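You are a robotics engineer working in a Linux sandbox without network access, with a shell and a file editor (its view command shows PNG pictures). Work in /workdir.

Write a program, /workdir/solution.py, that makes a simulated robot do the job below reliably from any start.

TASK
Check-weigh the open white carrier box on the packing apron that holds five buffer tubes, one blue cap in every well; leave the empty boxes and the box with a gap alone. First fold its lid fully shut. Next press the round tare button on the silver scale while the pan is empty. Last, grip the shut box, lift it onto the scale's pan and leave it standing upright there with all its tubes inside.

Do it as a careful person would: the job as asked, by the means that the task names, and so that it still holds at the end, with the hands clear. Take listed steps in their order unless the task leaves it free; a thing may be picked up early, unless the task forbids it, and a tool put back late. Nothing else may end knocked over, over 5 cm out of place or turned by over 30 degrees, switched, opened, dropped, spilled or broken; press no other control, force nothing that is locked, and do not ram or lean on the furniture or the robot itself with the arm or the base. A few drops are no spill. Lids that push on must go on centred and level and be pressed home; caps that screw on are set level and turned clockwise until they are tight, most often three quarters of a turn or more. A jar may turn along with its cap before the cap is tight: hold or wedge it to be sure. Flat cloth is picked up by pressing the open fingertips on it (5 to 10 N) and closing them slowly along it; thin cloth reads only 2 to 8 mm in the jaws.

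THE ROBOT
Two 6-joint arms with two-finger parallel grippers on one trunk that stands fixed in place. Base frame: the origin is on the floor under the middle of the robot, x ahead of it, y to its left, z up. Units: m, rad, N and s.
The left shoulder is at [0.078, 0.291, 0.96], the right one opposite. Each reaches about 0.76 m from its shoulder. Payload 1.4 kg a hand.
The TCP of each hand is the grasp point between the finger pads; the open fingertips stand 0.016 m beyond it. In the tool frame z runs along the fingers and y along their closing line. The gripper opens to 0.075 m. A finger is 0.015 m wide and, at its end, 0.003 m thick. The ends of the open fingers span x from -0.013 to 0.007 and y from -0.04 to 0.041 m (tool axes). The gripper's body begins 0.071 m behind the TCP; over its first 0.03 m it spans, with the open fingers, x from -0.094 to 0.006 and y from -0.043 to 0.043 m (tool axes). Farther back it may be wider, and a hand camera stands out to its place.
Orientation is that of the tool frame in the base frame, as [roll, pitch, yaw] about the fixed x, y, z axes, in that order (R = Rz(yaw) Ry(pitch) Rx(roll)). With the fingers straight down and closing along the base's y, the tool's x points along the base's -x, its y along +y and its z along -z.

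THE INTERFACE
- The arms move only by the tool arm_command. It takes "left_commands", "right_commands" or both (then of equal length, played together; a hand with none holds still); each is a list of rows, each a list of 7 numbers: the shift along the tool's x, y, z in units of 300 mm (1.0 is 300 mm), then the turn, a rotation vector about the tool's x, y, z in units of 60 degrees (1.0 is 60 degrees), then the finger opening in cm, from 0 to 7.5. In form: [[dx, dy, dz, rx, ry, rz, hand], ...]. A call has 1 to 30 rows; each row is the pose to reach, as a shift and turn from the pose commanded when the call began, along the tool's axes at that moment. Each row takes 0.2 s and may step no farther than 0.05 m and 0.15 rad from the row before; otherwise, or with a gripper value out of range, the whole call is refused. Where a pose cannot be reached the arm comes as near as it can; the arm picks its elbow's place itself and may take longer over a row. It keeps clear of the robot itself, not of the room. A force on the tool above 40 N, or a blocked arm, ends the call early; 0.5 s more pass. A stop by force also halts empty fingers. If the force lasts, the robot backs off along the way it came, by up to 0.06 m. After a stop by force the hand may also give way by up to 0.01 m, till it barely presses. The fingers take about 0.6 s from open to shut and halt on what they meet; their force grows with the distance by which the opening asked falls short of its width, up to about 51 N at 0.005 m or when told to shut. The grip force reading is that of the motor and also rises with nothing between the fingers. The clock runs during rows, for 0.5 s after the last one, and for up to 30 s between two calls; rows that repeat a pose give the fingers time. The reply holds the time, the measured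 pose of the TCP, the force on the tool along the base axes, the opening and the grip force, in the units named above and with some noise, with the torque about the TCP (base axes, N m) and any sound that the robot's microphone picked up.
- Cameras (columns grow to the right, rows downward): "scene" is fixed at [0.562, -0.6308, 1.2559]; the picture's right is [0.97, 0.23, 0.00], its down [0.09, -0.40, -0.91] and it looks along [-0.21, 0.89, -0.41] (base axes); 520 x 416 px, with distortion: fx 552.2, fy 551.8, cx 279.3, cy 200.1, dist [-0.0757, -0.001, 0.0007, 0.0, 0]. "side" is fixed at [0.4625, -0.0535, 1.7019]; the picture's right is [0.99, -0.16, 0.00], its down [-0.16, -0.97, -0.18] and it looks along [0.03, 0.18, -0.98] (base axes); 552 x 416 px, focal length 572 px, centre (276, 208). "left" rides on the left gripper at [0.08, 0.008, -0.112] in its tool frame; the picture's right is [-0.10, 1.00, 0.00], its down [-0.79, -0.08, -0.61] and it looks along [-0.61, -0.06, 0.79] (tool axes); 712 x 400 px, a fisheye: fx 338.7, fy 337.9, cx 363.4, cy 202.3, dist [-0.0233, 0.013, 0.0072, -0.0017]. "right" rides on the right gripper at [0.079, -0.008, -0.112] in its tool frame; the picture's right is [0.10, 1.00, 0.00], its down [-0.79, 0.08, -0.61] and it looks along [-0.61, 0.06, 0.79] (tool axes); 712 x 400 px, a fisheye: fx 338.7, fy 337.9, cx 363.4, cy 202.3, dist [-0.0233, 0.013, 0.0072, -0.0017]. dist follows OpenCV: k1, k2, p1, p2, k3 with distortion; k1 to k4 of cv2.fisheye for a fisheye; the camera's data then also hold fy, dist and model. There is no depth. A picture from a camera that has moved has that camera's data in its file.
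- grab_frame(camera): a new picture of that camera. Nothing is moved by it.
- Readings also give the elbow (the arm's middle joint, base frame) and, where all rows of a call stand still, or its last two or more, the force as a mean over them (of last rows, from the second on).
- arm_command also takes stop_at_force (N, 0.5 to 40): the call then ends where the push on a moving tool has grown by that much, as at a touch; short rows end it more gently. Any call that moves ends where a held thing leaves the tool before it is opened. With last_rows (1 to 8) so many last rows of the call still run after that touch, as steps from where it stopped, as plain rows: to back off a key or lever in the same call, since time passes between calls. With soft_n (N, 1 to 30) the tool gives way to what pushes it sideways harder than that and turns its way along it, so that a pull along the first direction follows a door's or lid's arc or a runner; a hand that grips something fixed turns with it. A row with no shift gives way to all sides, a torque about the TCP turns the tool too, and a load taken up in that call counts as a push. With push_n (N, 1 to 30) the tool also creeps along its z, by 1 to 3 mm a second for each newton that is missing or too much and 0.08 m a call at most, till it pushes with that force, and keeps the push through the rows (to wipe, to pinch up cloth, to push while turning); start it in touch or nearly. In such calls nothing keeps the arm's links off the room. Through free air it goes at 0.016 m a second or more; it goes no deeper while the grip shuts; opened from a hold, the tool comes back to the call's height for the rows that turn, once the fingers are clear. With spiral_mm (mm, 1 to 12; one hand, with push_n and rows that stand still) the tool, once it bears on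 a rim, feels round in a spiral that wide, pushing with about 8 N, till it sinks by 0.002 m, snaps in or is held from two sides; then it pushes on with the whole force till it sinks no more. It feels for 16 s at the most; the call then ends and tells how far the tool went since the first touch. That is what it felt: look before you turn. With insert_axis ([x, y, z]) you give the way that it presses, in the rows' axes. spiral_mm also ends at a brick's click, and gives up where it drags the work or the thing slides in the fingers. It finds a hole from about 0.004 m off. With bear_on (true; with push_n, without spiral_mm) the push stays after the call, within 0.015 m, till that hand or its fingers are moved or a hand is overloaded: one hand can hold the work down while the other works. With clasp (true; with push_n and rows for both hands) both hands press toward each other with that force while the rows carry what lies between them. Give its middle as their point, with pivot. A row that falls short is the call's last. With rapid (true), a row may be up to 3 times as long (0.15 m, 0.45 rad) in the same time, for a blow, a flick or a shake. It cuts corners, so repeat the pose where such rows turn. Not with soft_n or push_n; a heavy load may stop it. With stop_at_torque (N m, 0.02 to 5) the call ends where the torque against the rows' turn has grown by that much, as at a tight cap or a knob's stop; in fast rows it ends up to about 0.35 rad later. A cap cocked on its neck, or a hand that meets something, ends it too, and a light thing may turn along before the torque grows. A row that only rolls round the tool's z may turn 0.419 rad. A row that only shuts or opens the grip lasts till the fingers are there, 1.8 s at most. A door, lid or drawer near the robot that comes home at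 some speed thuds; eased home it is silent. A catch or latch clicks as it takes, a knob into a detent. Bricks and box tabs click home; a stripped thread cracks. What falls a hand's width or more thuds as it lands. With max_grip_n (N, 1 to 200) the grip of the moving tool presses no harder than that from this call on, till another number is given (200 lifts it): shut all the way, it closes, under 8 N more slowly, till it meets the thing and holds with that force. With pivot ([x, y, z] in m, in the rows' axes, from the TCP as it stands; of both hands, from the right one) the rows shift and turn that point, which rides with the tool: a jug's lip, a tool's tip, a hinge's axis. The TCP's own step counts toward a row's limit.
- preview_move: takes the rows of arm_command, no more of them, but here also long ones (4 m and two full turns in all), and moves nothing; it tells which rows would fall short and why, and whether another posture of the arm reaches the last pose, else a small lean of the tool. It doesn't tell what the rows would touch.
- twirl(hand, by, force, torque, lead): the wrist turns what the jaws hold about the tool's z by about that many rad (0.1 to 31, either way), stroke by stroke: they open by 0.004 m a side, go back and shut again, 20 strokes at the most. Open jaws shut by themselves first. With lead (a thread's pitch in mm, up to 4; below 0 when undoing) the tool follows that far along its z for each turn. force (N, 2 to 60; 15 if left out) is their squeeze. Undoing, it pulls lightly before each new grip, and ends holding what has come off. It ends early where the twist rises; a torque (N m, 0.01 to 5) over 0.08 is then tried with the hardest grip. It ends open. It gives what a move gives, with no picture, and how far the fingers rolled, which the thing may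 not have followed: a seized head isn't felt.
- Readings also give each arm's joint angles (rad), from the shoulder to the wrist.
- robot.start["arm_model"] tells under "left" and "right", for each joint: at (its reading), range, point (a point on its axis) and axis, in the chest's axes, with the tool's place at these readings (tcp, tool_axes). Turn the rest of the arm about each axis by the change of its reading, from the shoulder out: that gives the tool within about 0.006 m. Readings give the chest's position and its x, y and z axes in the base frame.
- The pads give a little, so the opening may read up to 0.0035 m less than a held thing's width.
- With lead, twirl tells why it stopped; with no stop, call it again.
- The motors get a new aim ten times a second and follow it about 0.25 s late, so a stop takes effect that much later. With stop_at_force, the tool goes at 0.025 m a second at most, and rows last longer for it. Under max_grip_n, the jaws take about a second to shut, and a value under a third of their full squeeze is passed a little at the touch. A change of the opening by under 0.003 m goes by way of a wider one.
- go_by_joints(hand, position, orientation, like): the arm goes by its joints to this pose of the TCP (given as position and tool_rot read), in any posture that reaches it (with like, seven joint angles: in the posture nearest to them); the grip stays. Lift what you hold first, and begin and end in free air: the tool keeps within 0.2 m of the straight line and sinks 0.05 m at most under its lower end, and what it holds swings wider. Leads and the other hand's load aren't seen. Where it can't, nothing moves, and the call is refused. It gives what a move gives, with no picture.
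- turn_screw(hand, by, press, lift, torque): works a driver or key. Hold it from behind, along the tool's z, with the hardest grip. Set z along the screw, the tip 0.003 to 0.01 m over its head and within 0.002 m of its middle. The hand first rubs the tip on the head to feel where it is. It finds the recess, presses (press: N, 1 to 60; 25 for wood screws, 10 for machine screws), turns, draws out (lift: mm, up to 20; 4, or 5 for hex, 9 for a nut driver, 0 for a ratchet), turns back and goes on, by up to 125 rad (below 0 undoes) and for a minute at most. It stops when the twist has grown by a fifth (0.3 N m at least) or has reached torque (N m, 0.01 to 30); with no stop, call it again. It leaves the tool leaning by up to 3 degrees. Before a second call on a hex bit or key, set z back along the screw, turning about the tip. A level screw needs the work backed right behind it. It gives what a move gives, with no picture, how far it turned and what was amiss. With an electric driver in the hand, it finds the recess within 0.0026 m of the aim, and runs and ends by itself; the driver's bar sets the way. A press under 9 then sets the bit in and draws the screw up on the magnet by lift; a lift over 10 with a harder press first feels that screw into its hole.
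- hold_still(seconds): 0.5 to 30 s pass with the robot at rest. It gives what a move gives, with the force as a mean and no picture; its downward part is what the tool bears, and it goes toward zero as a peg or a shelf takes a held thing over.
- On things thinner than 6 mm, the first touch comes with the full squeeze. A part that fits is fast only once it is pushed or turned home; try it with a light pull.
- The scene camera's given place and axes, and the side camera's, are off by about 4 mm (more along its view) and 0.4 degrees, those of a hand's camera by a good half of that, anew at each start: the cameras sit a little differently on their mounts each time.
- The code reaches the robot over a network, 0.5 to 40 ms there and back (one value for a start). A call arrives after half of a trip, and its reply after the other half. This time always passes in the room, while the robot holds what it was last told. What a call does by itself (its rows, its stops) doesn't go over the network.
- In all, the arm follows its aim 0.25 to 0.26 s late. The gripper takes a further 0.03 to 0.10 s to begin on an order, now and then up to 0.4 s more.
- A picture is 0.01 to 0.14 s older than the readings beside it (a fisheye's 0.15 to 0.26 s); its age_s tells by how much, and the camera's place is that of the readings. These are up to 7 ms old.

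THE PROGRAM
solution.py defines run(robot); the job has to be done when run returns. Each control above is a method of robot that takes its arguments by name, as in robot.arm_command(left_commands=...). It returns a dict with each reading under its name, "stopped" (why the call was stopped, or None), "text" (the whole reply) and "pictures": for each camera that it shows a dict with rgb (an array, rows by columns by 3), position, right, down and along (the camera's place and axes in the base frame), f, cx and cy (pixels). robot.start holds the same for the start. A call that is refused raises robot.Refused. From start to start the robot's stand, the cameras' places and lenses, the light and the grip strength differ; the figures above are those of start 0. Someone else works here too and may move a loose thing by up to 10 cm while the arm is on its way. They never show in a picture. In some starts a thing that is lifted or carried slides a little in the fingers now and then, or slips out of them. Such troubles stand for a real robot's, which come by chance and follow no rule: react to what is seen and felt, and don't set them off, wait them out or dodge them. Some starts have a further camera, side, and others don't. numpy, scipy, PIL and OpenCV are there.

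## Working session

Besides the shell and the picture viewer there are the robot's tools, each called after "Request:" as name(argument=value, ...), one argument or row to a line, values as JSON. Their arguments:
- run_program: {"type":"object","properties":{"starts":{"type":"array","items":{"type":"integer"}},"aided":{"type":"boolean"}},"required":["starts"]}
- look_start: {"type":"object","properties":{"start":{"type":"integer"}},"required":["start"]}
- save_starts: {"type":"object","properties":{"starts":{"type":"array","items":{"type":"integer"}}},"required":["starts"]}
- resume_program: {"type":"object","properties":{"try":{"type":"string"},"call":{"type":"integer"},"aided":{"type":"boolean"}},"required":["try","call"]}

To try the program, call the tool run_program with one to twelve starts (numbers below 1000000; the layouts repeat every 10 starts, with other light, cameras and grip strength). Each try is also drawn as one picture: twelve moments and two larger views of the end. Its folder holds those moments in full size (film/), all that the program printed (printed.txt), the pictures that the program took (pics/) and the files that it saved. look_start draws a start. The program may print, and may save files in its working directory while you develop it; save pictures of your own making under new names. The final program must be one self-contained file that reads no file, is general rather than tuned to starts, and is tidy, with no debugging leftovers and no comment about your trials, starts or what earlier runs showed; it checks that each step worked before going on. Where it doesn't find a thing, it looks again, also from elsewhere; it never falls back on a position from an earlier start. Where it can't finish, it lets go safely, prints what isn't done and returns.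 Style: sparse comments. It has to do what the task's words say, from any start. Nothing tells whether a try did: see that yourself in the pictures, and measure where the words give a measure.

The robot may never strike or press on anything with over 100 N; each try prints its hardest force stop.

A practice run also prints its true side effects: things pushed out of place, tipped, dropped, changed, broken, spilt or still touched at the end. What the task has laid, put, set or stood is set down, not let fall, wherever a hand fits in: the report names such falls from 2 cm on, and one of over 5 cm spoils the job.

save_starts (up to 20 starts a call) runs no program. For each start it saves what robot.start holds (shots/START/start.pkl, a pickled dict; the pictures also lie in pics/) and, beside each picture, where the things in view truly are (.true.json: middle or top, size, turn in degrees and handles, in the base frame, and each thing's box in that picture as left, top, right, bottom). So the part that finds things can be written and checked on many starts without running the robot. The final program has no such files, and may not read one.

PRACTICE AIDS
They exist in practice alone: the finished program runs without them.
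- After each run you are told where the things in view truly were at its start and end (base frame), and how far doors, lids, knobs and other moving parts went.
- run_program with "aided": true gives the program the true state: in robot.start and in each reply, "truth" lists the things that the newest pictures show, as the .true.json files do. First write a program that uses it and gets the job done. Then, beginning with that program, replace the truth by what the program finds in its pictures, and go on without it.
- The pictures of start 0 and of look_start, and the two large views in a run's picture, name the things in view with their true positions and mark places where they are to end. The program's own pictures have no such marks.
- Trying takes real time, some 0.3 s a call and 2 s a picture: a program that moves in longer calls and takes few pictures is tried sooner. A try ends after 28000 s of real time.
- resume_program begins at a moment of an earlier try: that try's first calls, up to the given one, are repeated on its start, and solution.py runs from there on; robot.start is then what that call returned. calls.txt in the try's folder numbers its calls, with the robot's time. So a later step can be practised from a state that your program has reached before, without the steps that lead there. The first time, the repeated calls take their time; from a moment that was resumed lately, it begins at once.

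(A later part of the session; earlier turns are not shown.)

```bash
cd /workdir && ls && cat dev/build.sh && wc -l src/*.py solution.py
```

```text
__pycache__
dev
pics
runs
shots
solution.py
src
start0
#!/bin/sh
cd /workdir
if [ "$1" = final ]; then cat src/[a-h]_*.py | grep -v '#dev$' > solution.py; else cat src/[a-h]_*.py dev/rec.py > solution.py; fi
python -m py_compile solution.py
   139 src/a_geom.py
   315 src/b_box.py
    43 src/c_tips.py
    60 src/d_scale.py
   161 src/g_hand.py
   414 src/h_job.py
  1174 solution.py
  2306 total
```

```bash
cd /workdir && cat src/h_job.py
```

```text
CLEAR = BENCH + 0.13
WIDE = 0.075
OPEN_LID, TUCK_LID, SHUT_LID = 120, 42, 2.0
GRIP_DEPTH, GRIP_FORCE, CARRY_GAP, MOST_SLIDE = 0.022, 15, 0.012, 0.008
# Fingertip places (y, z) in the box's frame. The path rises at first, so that friction helps the lid over its top.
SWING = [(0.038, 0.001), (0.031, 0.006), (0.024, 0.011), (0.019, 0.014), (0.014, 0.015), (0.009, 0.015),
         (0.006, 0.014), (0.004, 0.012), (0.002, 0.010), (0.001, 0.008)]
LOOKOUTS = [(0.40, 0.14, 20), (0.43, 0.03, 25), (0.42, 0.25, 20), (0.33, 0.14, 15), (0.49, 0.14, 30)]
FOOT = np.array([0.0, 0.0, -BOX_H])


def facing_away(box):
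    """The box's pose turned, if need be, so that its x points away from the robot."""
    return Pose(box.p, turn_z(wrap(box.yaw, 180)))


def turned_round(box):
    return Pose(box.p, box.R @ turn_z(180))


def is_full(view, box):
    blues = cap_blues(view, box)
    return blues.min() > max(0.08, 0.55 * np.median(blues))


def grasp(box, x, z, tilt):
    away = facing_away(box)
    return Pose(away([x, 0, z]), tool_axes(away.yaw, tilt))


class Job:
    def __init__(self, robot):
        readings = dict(robot.start)
        self.hands = self.left, self.right = Hand(robot, "left", readings), Hand(robot, "right", readings)
        self.box = self.scale = None
        self.lid = OPEN_LID
        self.box_known = self.scale_known = self.front_known = self.tared = False
        self.searches = {"box": 0, "scale": 0}

    def other(self, hand):
        return self.right if hand is self.left else self.left

    def choose(self, hands, options, poses_for):
        """The first hand and option, by the options' order, whose poses are all within reach. Parks the other hand."""
        for bend, option, hand in product((0.8, 0.55), options, hands):
            if hand.reaches(poses_for(hand, option), bend):
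                self.park(self.other(hand))
                return hand, option
        raise Setback("it is out of reach")

    def park(self, hand):
        hand.rise(CLEAR)
        hand.grip = WIDE
        rest = Pose([0.31, 0.24 * hand.out, 1.03], tool_axes(0, 10))
        if norm(hand.read.p - rest.p) > 0.04:
            hand.go(rest)

    def lookouts(self, first, skip):
        """Yields hands and their views of the apron, from one place after another."""
        for hand in (first, self.other(first)):
            hand.rise(CLEAR)
            self.park(self.other(hand))
            for x, y, tilt in np.roll(LOOKOUTS, -skip, 0):
                hand.grip = WIDE
                hand.go(Pose([x, y * hand.out, 1.02], tool_axes(-10 * hand.out, tilt)), hold=1)
                yield hand, hand.look()

    def box_guesses(self, view):
        """Yields groups of poses at which the box may stand."""
        if self.lid > 60:
            for _, guess in cap_rows(view, (0.38, -0.2), (0.76, 0.36)):
                ways = [guess, turned_round(guess)]
                yield [min(ways, key=lambda pose: abs(wrap(pose.yaw - self.box.yaw)))] if self.front_known else ways
        if self.front_known:
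            former = Pose([*self.box.p[:2], BENCH + BOX_H], self.box.R)
            yield [scan(view, box_outline(5 * round(self.lid / 5)), former, 0.12).pose]

    def find_box(self):
        for hand, view in self.lookouts(self.left, self.searches["box"]):
            self.searches["box"] += 1
            for guesses in self.box_guesses(view):
                fit, lid = max((fit_box(view, guess, self.lid, 0.009) for guess in guesses), key=lambda f: f[0].score)
                note('box?', fit.score, lid, cap_blues(view, fit.pose) * 100, fit.pose, truth=True)  #dev
                if fit.score > 0.5 and (is_full(view, fit.pose) if lid > 60 else self.front_known):
                    self.box, self.lid, self.box_known = hand.level_by(fit.pose), lid, True
                    return
        raise Setback("the box is not in sight")

    def see_box(self, view, reach, least=0.45, shift_sd=0.008, turn_sd=(3, 2, 3)):
        fit, lid = fit_box(view, self.box, self.lid, reach, shift_sd, turn_sd)
        note('box', fit.score, 'lid', lid, 'd', self.box.inverse()(fit.pose.p) * 1e3, np.degrees(rotvec(self.box.R.T @ fit.pose.R)), truth=True)  #dev
        if fit.score < least:
            self.box_known = False
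            raise Setback("the box is not where it was")
        self.lid = lid
        return fit.pose

    def fix_box(self, hand, far=False):
        view = hand.look()
        self.box = hand.level_by(self.see_box(view, 0.03, turn_sd=4) if far else self.see_box(view, 0.012))
        return view

    def follow_box(self, hand):
        """Keeps track of the box while a finger is on it."""
        pose = self.box.inverse() * self.see_box(hand.look(), 0.009, 0.35, (0.004, 0.008, 0.004), (4, 1.5, 2))
        if abs(pose.R[1, 2]) > np.sin(np.radians(6)):
            raise Setback("the box began to tip")
        self.box = self.box.moved(self.box.R[:, 1] * pose(FOOT)[1])

    def over_lid(self, x, y, z, tilt):
        """Fingertip pose with the fingers leant over the lid, so that they bear on its brim: a push near the hinge tips the box."""
        t, away = np.radians(tilt), facing_away(self.box)
        swing = np.degrees(np.arcsin((0.577 * np.cos(t) - 0.19) / np.sin(t))) * np.sign(away.R[:, 1] @ self.box.R[:, 1])
        return tip_at(self.box([0, y, z]) + x * away.R[:, 0], tool_axes(away.yaw + swing, tilt))

    def find_front(self):
        """Tells the front wall, opposite the hinge, by its blue stripe."""
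        def aside(tilt):
            away = facing_away(self.box)
            turn = 25 * np.sign(away.R[:, 1] @ self.box.R[:, 1])
            return Pose(self.box([0, -0.025, 0.065]) - 0.05 * away.R[:, 0], tool_axes(away.yaw + turn, tilt))

        blues = []
        while len(blues) < 2:
            hand, tilt = self.choose(self.hands, range(35, 61, 5), lambda hand, t: [aside(t)])
            hand.go(aside(tilt), hold=1)
            view = hand.look()
            pose = self.see_box(view, 0.03, turn_sd=4)
            blues.append(stripe_blue(view, pose))
            note('front', hand.side, tilt, blues[-1] * 100, cap_blues(view, pose) * 100)  #dev
            self.box = hand.level_by(pose)
            if blues[-1] > 0.04:
                break
            self.box = turned_round(self.box)
        else:
            if blues[1] > blues[0]:
                self.box = turned_round(self.box)
        self.front_known = True

    def swing_lid(self):
        hand, tilt = self.choose(self.hands, range(40, 61, 5), lambda hand, t: [
            self.over_lid(0.012, y, z, t) for y in (-0.01, 0.045) for z in (-0.01, 0.05)])
        note('swing', hand.side, tilt)  #dev
        hand.grip = 0
        hand.go(self.over_lid(-0.035, 0.01, 0.06, tilt), hold=1)
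        self.fix_box(hand, far=True)
        hand.go(self.over_lid(-0.005, 0.047, 0.045, tilt))
        hand.go(self.over_lid(0.005, 0.049, 0.02, tilt), step=0.015)
        self.fix_box(hand)
        hand.go(self.over_lid(0.005, 0.048, -0.002, tilt), step=0.008)
        self.fix_box(hand)
        hand.settle(self.over_lid(0.005, 0.046, -0.004, tilt), 0.003)
        for y, z in SWING:
            hand.go(self.over_lid(0.005, y, z, tilt), step=0.003)
            note('tip', self.box.inverse()(hand.pose(TIP)) * 1e3)  #dev
            self.follow_box(hand)
            if self.lid < TUCK_LID - 3:
                break
        hand.rise(self.box.p[2] + 0.045, 0.01)
        hand.go(self.over_lid(-0.04, 0, 0.04, tilt))
        self.fix_box(hand)

    def tuck_lid(self):
        def tip(x, z, tilt, turn=0):
            away, y = facing_away(self.box), BOX_W / 2 - 0.014 * np.cos(np.radians(self.lid))
            return tip_at(self.box([0, y, z]) + x * away.R[:, 0], tool_axes(away.yaw + turn, tilt))

        hand, tilt = self.choose(self.hands, range(30, 61, 5), lambda hand, t: [tip(0.015, z, t) for z in (-0.025, 0.04)])
        note('tuck', hand.side, tilt)  #dev
        hand.grip = 0
        hand.go(tip(-0.035, 0.04, tilt))
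        self.fix_box(hand, far=True)
        if self.lid > TUCK_LID + 5:
            return
        hand.go(tip(-0.002, 0.022, tilt), step=0.01)
        self.fix_box(hand)
        hand.settle(tip(-0.002, 0.014, tilt), 0.002)
        for _ in range(10):
            reply = hand.push_down(0.004)
            note('push', self.box.inverse()(hand.pose(TIP)) * 1e3, (hand.aim.p - hand.read.p) * 1e3, reply.get('heard', ''))  #dev
            self.follow_box(hand)
            if self.lid < SHUT_LID:
                hand.push_down(0.008)
                note('push', self.box.inverse()(hand.pose(TIP)) * 1e3, (hand.aim.p - hand.read.p) * 1e3)  #dev
                break
        hand.rise(self.box.p[2] + 0.045, 0.008)
        hand.go(tip(-0.04, 0.035, max(tilt, 40), 15))
        self.fix_box(hand, far=True)

    def shut_lid(self):
        for _ in range(6):
            if self.lid < SHUT_LID:
                return
            if self.lid > TUCK_LID:
                self.swing_lid()
            else:
                self.tuck_lid()
        raise Setback("the lid doesn't stay shut")

    def find_scale(self):
        for hand, view in self.lookouts(self.right, self.searches["scale"]):
            self.searches["scale"] += 1
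            fit = find_scale(view, (0.3, -0.4), (0.72, 0.2))
            note('scale?', fit and (fit.score, fit.pose))  #dev
            if fit and fit.score > 0.48:
                self.scale, self.scale_known = hand.level_by(fit.pose), True
                return
        raise Setback("the scale is not in sight")

    def see_scale(self, view, reach):
        fit = search(view, scale_outline(), self.scale, reach)
        note('scale', fit.score, 'd', (fit.pose(BUTTON) - self.scale(BUTTON)) * 1e3, np.degrees(rotvec(self.scale.R.T @ fit.pose.R)))  #dev
        if fit.score < 0.45:
            self.scale_known = False
            raise Setback("the scale is not where it was")
        return fit.pose

    def fix_scale(self, hand, reach):
        self.scale = hand.level_by(self.see_scale(hand.look(), reach))

    def tare(self):
        def tip(hand, z, tilt):
            return tip_at(self.scale(BUTTON + z * UP), tool_axes(-20 * hand.out, tilt))

        hand, tilt = self.choose((self.right, self.left), range(10, 51, 5),
                                 lambda hand, t: [tip(hand, z, t).moved((0.02, 0, 0)) for z in (-0.02, 0.07)])
        note('tare', hand.side, tilt)  #dev
        hand.grip = 0
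        for z, reach in ((0.06, 0.024), (0.025, 0.012), (0.012, 0.009)):
            hand.go(tip(hand, z, tilt), step=0.03 if z > 0.05 else 0.01)
            self.fix_scale(hand, reach)
        hand.settle(tip(hand, 0.006, tilt), 0.0015, 4)
        for _ in range(9):
            reply = hand.push_down(0.003)
            note('push', (self.scale.inverse()(hand.pose(TIP)) - BUTTON) * 1e3, (hand.aim.p - hand.read.p) * 1e3, reply.get('heard', ''))  #dev
            if "click" in str(reply.get("heard")):
                hand.push_down(0.006)
                self.tared = True
                break
        hand.rise(CLEAR)
        if not self.tared:
            raise Setback("the tare button didn't click")

    def on_pan(self, hand, turn):
        """The box's pose on the pan, its length turned toward the pan's by `turn`."""
        yaw = wrap(self.scale.yaw, 180) - turn * hand.out
        return Pose(self.scale(PAN + BOX_H * UP), turn_z(yaw + self.box.yaw - facing_away(self.box).yaw))

    def pick_up(self, hand, tilt):
        """Grips the box and gives its pose in the tool's frame."""
        hand.grip = 0.06
        hand.go(grasp(self.box, -0.05, 0.07, tilt))
        self.fix_box(hand, far=True)
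        hand.go(grasp(self.box, -0.005, 0.035, tilt), step=0.015)
        self.fix_box(hand)
        if self.lid > SHUT_LID + 3:
            raise Setback("the lid is not shut")
        for z in (0.005, 0.004 - GRIP_DEPTH):
            hand.go(grasp(self.box, 0, z, tilt), step=0.008)
            view = hand.look()
            seen = self.see_box(view, 0.006, 0.35, (0.003, 0.005, 0.003), (1.5, 1, 2))
            self.box = self.box.moved(self.box.R[:, 1] * self.box.inverse()(seen.p)[1])
            note('top', top_offset(view, self.box) * 1e3)  #dev
            self.box = self.box.moved(np.clip(top_offset(view, self.box), -0.006, 0.006) * UP)
        hand.settle(grasp(self.box, 0, -GRIP_DEPTH, tilt), 0.0015)
        hand.set_grip(BOX_W + 0.012)
        hand.set_grip(0, hold=6, max_grip_n=GRIP_FORCE)
        note('gripped', hand.opening * 1e3, hand.readings[hand.side + '_finger_force'])  #dev
        if not hand.holds(BOX_W):
            raise Setback("the fingers missed the box")
        held = hand.pose.inverse() * self.box
        held = self.see_held(hand, Pose(held.p * (1, 0, 1), held.R))
        self.box = self.box.moved(hand.pose(held.p) - self.box.p)
        return held

    @staticmethod
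    def see_held(hand, held):
        """How the box now sits in the fingers."""
        offset = top_offset(hand.look(), hand.pose * held)
        note('held', hand.opening * 1e3, offset * 1e3, held.p * 1e3, hand.pose * held, truth=True)  #dev
        if not hand.holds(BOX_W):
            raise Setback("the box slipped out")
        return held.moved(offset * held.R[:, 2])

    def clear_of_scale(self, box):
        rim = (self.scale.inverse() * box)([(x * BOX_L, y * BOX_W, 0) for x in (-0.5, 0, 0.5) for y in (-0.5, 0.5)])
        return (abs(rim[:, :2]) > (SCALE_L / 2 + 0.02, SCALE_W / 2 + 0.02)).any(1).all()

    def carry(self, hand, held, start, goal):
        """Takes the box over the goal, low above bench and scale. If it slides far, it is put down for a new grip."""
        way = start.toward(goal) * (1, 1, 0, 1, 1, 1)
        blocked = [not self.clear_of_scale(start.nudged(share * way)) for share in np.arange(21) / 20] + [True]
        edge = max(blocked.index(True) - 1, 0) / 20
        climb = max(goal.p[2] - start.p[2], 0) + 0.004
        stages = [(0, 0), (edge / 2, 0), (edge, 0)] * (edge > 0) + [(edge, climb), ((edge + 1) / 2, climb), (1, climb)]
        gripped = held
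        for share, height in stages:
            below = start.nudged(share * way)
            for _ in range(3):
                self.box, former = below.moved((height + CARRY_GAP) * UP), held
                hand.go(self.box * held.inverse(), step=0.012)
                hand.settle(self.box * held.inverse(), 0.004, 2)
                held = self.see_held(hand, held)
                if norm(held.p - gripped.p) > MOST_SLIDE and share <= edge and not blocked[0]:
                    self.set_down(hand, held, below)
                    raise Setback("the box slid in the fingers")
                if norm(held.p - former.p) < 0.003:
                    break
        return held

    def set_down(self, hand, held, goal):
        """Lowers the box till the hand sinks no more, and lets go."""
        hand.go(goal.moved(0.004 * UP) * held.inverse(), step=0.004)
        heights = [hand.read.p[2]]
        while len(heights) < 3 or heights[-3] - heights[-1] > 0.0015:
            if len(heights) > 18:
                raise Setback("there is nothing under the box")
            hand.push_down(0.004)
            heights.append(hand.read.p[2])
            note('down', ((hand.pose * held).p - goal.p) * 1e3, (hand.aim.p - hand.read.p) * 1e3, truth=True)  #dev
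        hand.push_down(-0.007)
        self.box = goal
        hand.look(); note(truth=True)  #dev
        hand.set_grip(BOX_W + 0.012, hold=2)
        hand.set_grip(0.06)
        hand.go(hand.pose.moved(0.05 * UP - 0.02 * facing_away(goal).R[:, 0]), step=0.01)

    def weigh(self):
        def poses_for(hand, option):
            tilt, turn = option
            goal = self.on_pan(hand, turn).moved((0.008, -0.008 * hand.out, 0))
            return [grasp(box, x, z, tilt) for box, x in ((self.box, 0.01), (goal, 0)) for z in (-GRIP_DEPTH, 0.04)]

        options = [(tilt, turn) for turn in (60, 50, 40, 30) for tilt in range(35, 52, 4)] + [(55, 35), (55, 0)]
        hand, (tilt, turn) = self.choose(self.hands, options, poses_for)
        note('weigh', hand.side, tilt, turn)  #dev
        hand.rise(CLEAR)
        hand.grip = WIDE
        hand.go(grasp(self.on_pan(hand, turn), -0.02, 0.045, tilt), hold=1)
        self.fix_scale(hand, 0.03)
        held = self.pick_up(hand, tilt)
        start = self.box
        held = self.carry(hand, held, start, self.on_pan(hand, turn))
        try:
            for reach in (0.024, 0.009):
                self.fix_scale(hand, reach)
                hand.settle(self.on_pan(hand, turn).moved(CARRY_GAP * UP) * held.inverse(), 0.003, 2)
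        except Setback:
            if hand.holds(BOX_W):
                self.set_down(hand, self.carry(hand, held, self.on_pan(hand, turn), start), start)
            raise
        self.set_down(hand, held, self.on_pan(hand, turn))
        self.check(hand)

    def check(self, hand):
        hand, tilt = self.choose([hand], range(28, 60, 6), lambda hand, t: [grasp(self.box, -0.07, 0.06, t)])
        hand.grip = WIDE
        hand.go(grasp(self.box, -0.07, 0.06, tilt), hold=1)
        view = hand.look()
        box, scale = self.see_box(view, 0.021, turn_sd=4), self.see_scale(view, 0.021)
        eye, foot = scale.inverse()(view.eye), scale.inverse()(box(FOOT))
        off = eye + (foot - eye) * eye[2] / (eye[2] - foot[2]) - PAN
        note('check', off * 1e3, foot[2] * 1e3, (scale.inverse() * box).lean)  #dev
        self.box = hand.level_by(box)
        if abs(off[0]) > 0.013 or abs(off[1]) > 0.022 or (scale.inverse() * box).lean > 10:
            raise Setback("the box doesn't stand in the middle of the pan")
        if self.lid > SHUT_LID + 3:
            raise Setback("the lid is not shut")

    def work(self):
        if not self.box_known:
            self.find_box()
        if not self.front_known:
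            self.find_front()
        self.shut_lid()
        if not self.scale_known:
            self.find_scale()
        if not self.tared:
            self.tare()
        self.weigh()

    def withdraw(self):
        for hand in self.hands:
            if hand.opening > hand.grip + 0.004:
                hand.set_grip(max(0.06, hand.opening + 0.005))
            hand.rise(CLEAR, 0.012)
        for hand in self.hands:
            self.park(hand)

    def left_undone(self):
        steps = ["shutting the lid"] * (self.lid > SHUT_LID + 3) + ["taring the scale"] * (not self.tared)
        return ", ".join(steps + ["standing the box on the pan"])


def run(robot):
    def succeeds(step):
        try:
            step()
            return True
        except (Setback, robot.Refused, ValueError) as why:
            print("Setback:", why)
            note('SETBACK', why)  #dev
            return False

    job = Job(robot)
    for _ in range(10):
        done = succeeds(job.work)
        clear = any(succeeds(job.withdraw) for _ in range(3))
        if done:
            print("Done: the shut box stands on the tared scale." if clear else "Not done: taking the hands away")
            return
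    print("Not done:", job.left_undone())
```

```bash
cd /workdir && cat src/g_hand.py src/a_geom.py
```

```text
class Chain:
    """The arm's kinematics, for telling beforehand what it can reach."""

    LIVE = [0, 1, 3, 4, 5, 6]

    def __init__(self, start, side):
        model = start["arm_model"][side]
        self.at, self.range, self.point, self.axis = (
            np.array(model[k], float)[self.LIVE] for k in ("at", "range", "point", "axis"))
        self.axis /= np.linalg.norm(self.axis, axis=1)[:, None]
        self.point += start["chest position"]
        axes = Rotation.from_matrix(np.array(model["tool_axes"]).T).as_matrix()
        self.tool = Pose(np.add(model["tcp"], start["chest position"]), axes)

    def forward(self, q):
        link, axes, points = Pose(np.zeros(3), np.eye(3)), [], []
        for axis, point, angle in zip(self.axis, self.point, q - self.at):
            axes.append(link.R @ axis)
            points.append(link(point))
            R = rot(axis * angle)
            link = link * Pose(point - R @ point, R)
        tool = link * self.tool
        return tool, np.vstack([np.cross(axes, tool.p - np.array(points)).T, np.transpose(axes)])

    def solve(self, pose, margin=0.0):
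        """Joint angles for a pose, or None if it is out of reach."""
        low, high = self.range[:, 0] + margin, self.range[:, 1] - margin
        weights = np.array([1, 1, 1, 0.2, 0.2, 0.2])
        q = np.array([0.4, 0.8, 1.0, 1.0, 1.57, 0.2])
        for _ in range(40):
            tool, J = self.forward(q)
            error = weights * tool.toward(pose)
            if norm(error) < 2e-5:
                return q
            J = J * weights[:, None]
            step = np.linalg.solve(J.T @ J + 1e-5 * np.eye(6), J.T @ error)
            q = np.clip(q + step * min(1, 0.3 / np.abs(step).max()), low, high)
        return None


LAG_BACK = np.array([-0.004, -0.015, -0.008, -0.005, -0.006, -0.004])
LAG_FORTH = np.array([0.003, 0.010, 0.007, 0.007, 0.007, 0.004])
TIP = np.array([0.007, 0.0, 0.016])


class Setback(Exception):
    """A step didn't go as planned; it can be tried again after a fresh look."""


class Hand:
    """One arm. `slant` is the turn from the tool's read orientation to its true one, as level things show it."""

    def __init__(self, robot, side, readings):
        self.robot, self.side, self.readings = robot, side, readings
        self.out = 1 if side == "left" else -1
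        self.chain = Chain(robot.start, side)
        self.aim = self.read
        self.grip = self.opening
        self.slant = np.eye(3)
        self.shifts = []

    @property
    def read(self):
        angles = self.readings[self.side + "_tool_rot"]
        return Pose(self.readings[self.side + "_position"], Rotation.from_euler("xyz", angles).as_matrix())

    @property
    def pose(self):
        return Pose(self.read.p, self.slant @ self.read.R)

    @property
    def opening(self):
        return self.readings[self.side + "_opening"]

    def holds(self, width):
        return self.grip < width and abs(self.opening - width) < 0.005

    def reaches(self, poses, bend):
        """Whether it reaches all poses with the elbow bent at least so far; near a straight elbow the arm sways."""
        angles = (self.chain.solve(Pose(pose.p, self.slant.T @ pose.R), 0.1) for pose in poses)
        return all(q is not None and q[2] > bend for q in angles)

    def send(self, aim, step=0.03, hold=0, **options):
        shift, turn = self.aim.R.T @ (aim.p - self.aim.p), rotvec(self.aim.R.T @ aim.R)
        first, last = self.chain.solve(self.aim), self.chain.solve(aim)
        swing = 0 if first is None or last is None else abs(last - first)[:3].max()
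        n = int(np.clip(np.ceil(max(norm(shift) / step, norm(turn) / 0.11, swing / 0.06)), 1, 30 - hold))
        grip = float(np.clip(100 * self.grip, 0, 7.5))
        rows = [[*(shift * k / n / 0.3).tolist(), *(turn * k / n / np.radians(60)).tolist(), grip]
                for k in [*range(1, n + 1), *[n] * hold]]
        reply = self.robot.arm_command(**{self.side + "_commands": rows}, **options)
        self.readings.update(reply)
        fell_short = any("out of reach" in key for key in reply)
        self.aim = self.read if reply["stopped"] or fell_short else aim
        if reply["stopped"]:
            raise Setback("the %s hand was stopped: %s" % (self.side, reply["stopped"]))
        return reply

    def go(self, goal, **options):
        """Moves to the goal, aiming each joint past it by the lag that its friction will leave."""
        goal = Pose(goal.p, self.slant.T @ goal.R)
        now, aimed, wanted = (self.chain.solve(pose) for pose in (self.read, self.aim, goal))
        if wanted is None:
            raise Setback("the %s hand can't reach that far" % self.side)
        if now is None or aimed is None:
            return self.send(goal, **options)
        way, lag = wanted - now, aimed - now
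        moving = np.where(way > 0, np.maximum(lag, LAG_FORTH), np.minimum(lag, LAG_BACK))
        lag += (moving - lag) * np.clip(abs(way) / 0.006, 0, 1)
        lag = np.clip(lag, 2 * LAG_BACK, 2 * LAG_FORTH)
        return self.send(goal.nudged(self.chain.forward(wanted)[1] @ lag), **options)

    def settle(self, goal, within=0.002, tries=3):
        for _ in range(tries):
            if norm(goal.p - self.read.p) < within:
                break
            self.go(goal, step=0.004)

    def set_grip(self, opening, hold=1, **options):
        self.grip = opening
        self.send(self.aim, hold=hold, **options)

    def push_down(self, depth):
        return self.send(self.aim.moved(-depth * UP), step=0.004)

    def rise(self, z, step=0.02):
        if self.read.p[2] < z - 0.003:
            self.send(self.aim.moved((z + 0.005 - self.aim.p[2]) * UP), step=step)

    def come_to_rest(self):
        for _ in range(8):
            former = self.read
            self.readings.update(self.robot.hold_still(seconds=0.5))
            if norm(self.read.p - former.p) < 0.001:
                return

    def look(self):
        self.come_to_rest()
        view, tool = View(self.robot.grab_frame(camera=self.side)["pictures"][self.side]), self.read
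        if self.opening > 0.07 and len(self.shifts) < 5:
            shift = mount_shift(view, tool, self.opening)
            if shift is not None:
                self.shifts.append(shift)
        if self.shifts:
            view.eye += tool.R @ np.median(self.shifts, 0)
        mask_gripper(view, tool, self.opening)
        view.eye = tool.p + self.slant @ (view.eye - tool.p)
        view.axes = view.axes @ self.slant.T
        return view

    def level_by(self, thing):
        """Takes the seen lean of a thing that stands level for the wrist's own. Gives the thing's pose without it."""
        R = turn_z(thing.yaw) @ thing.R.T
        self.slant = R @ self.slant
        return Pose(self.read.p + R @ (thing.p - self.read.p), turn_z(thing.yaw))


def tip_at(point, R):
    return Pose(point - R @ TIP, R)
from functools import lru_cache
from itertools import product

import cv2
import numpy as np
from scipy.ndimage import map_coordinates, median_filter
from scipy.spatial.transform import Rotation

BENCH = 0.82
BOX_L, BOX_W, BOX_H = 0.080, 0.022, 0.051
LID_W, FLAP_W = 0.0217, 0.0095
CAP_PITCH, CAP_R, CAP_DEPTH = 0.015, 0.0063, 0.002
STRIPE_Z, STRIPE_L, STRIPE_W = -0.0232, 0.064, 0.003
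SCALE_H, SCALE_L, SCALE_W, SCALE_CORNER = 0.018, 0.155, 0.140, 0.019
BUTTON, BUTTON_R = np.array([-0.058, -0.045, 0.003]), 0.009
DISPLAY, DISPLAY_HALF = np.array([-0.0585, 0.0, 0.0]), (0.012, 0.0295)
PAN = np.array([0.018, 0.0, 0.0])
UP = np.array([0.0, 0.0, 1.0])


def rot(v):
    return cv2.Rodrigues(np.asarray(v, float))[0]


def rotvec(R):
    return Rotation.from_matrix(R).as_rotvec()


def turn_z(deg):
    return rot([0, 0, np.radians(deg)])


def heading(v):
    return np.degrees(np.arctan2(v[1], v[0]))


def wrap(deg, period=360.0):
    return (deg + period / 2) % period - period / 2


def norm(v):
    return float(np.linalg.norm(v))


def tool_axes(yaw, tilt):
    """Fingers down, swung by tilt toward the heading yaw, closing level."""
    return turn_z(yaw) @ rot([0, -np.radians(tilt), 0]) @ np.diag([-1.0, 1.0, -1.0])


class Pose:
    def __init__(self, p, R):
        self.p, self.R = np.array(p, float), np.array(R, float)

    def __call__(self, points):
        return np.asarray(points, float) @ self.R.T + self.p

    def __mul__(self, other):
        return Pose(self(other.p), self.R @ other.R)

    def inverse(self):
        return Pose(-self.R.T @ self.p, self.R.T)

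    def nudged(self, x):
        return Pose(self.p + x[:3], rot(x[3:6]) @ self.R)

    def toward(self, other):
        return np.r_[other.p - self.p, rotvec(other.R @ self.R.T)]

    def moved(self, shift):
        return Pose(self.p + shift, self.R)

    @property
    def yaw(self):
        return heading(self.R[:, 0])

    @property
    def lean(self):
        return np.degrees(np.arccos(np.clip(self.R[2, 2], -1, 1)))


class View:
    """One picture with its camera."""

    def __init__(self, picture):
        self.data = picture
        self.eye = np.array(picture["position"], float)
        axes = np.array([picture[k] for k in ("right", "down", "along")], float)
        self.axes = Rotation.from_matrix(axes).as_matrix()
        self.rgb = np.asarray(picture["rgb"], np.float32)
        self.logs = np.log(cv2.GaussianBlur(self.rgb, (0, 0), 0.7) + 25.0)
        self.gray = self.logs.mean(2)
        self.slope = np.hypot(*np.gradient(blur(self.gray, 0.7)))
        self.blue = self.logs[..., 2] - self.logs[..., :2].mean(2)
        self.free = np.ones(self.gray.shape, np.float32)

    def project(self, points):
        c = self.data
        X = (np.asarray(points, float) - self.eye) @ self.axes.T
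        k = c.get("dist", np.zeros(5))
        if c.get("model") == "fisheye":
            r = np.maximum(np.hypot(X[..., 0], X[..., 1]), 1e-9)
            a = np.arctan2(r, X[..., 2])
            s = np.minimum(a, 1.3) ** 2
            g = a * (1 + s * (k[0] + s * (k[1] + s * (k[2] + s * k[3])))) / r
            x, y = X[..., 0] * g, X[..., 1] * g
        else:
            depth = np.maximum(X[..., 2], 1e-3)
            x, y = X[..., 0] / depth, X[..., 1] / depth
            s = np.minimum(x * x + y * y, 1.0)
            g = 1 + s * (k[0] + s * (k[1] + s * k[4]))
            x, y = (x * g + 2 * k[2] * x * y + k[3] * (s + 2 * x * x),
                    y * g + 2 * k[3] * x * y + k[2] * (s + 2 * y * y))
        return np.stack([c["cx"] + c["f"] * x, c["cy"] + c.get("fy", c["f"]) * y], -1)

    @staticmethod
    def sample(image, uv, outside=np.nan):
        return map_coordinates(image, [uv[..., 1], uv[..., 0]], order=1, cval=outside)

    def at(self, image, points, outside=np.nan):
        return self.sample(image, self.project(points), outside)

    def plan(self, z, low, high, cell):
        """Pixel maps that show the level z from straight above; rows run along x."""
        x, y = np.meshgrid(np.arange(low[0], high[0], cell), np.arange(low[1], high[1], cell), indexing="ij")
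        points = np.stack([x, y, np.full_like(x, z)], -1)
        return points, self.project(points).astype(np.float32)


def warp(image, uv):
    return cv2.remap(image, uv[..., 0], uv[..., 1], cv2.INTER_LINEAR, borderMode=cv2.BORDER_REPLICATE)


def blur(image, sigma):
    return cv2.GaussianBlur(image, (0, 0), sigma)


def shifted(image, d):
    M = np.float32([[1, 0, -d[1]], [0, 1, -d[0]]])
    return cv2.warpAffine(image, M, image.shape[::-1], borderMode=cv2.BORDER_REPLICATE)
```

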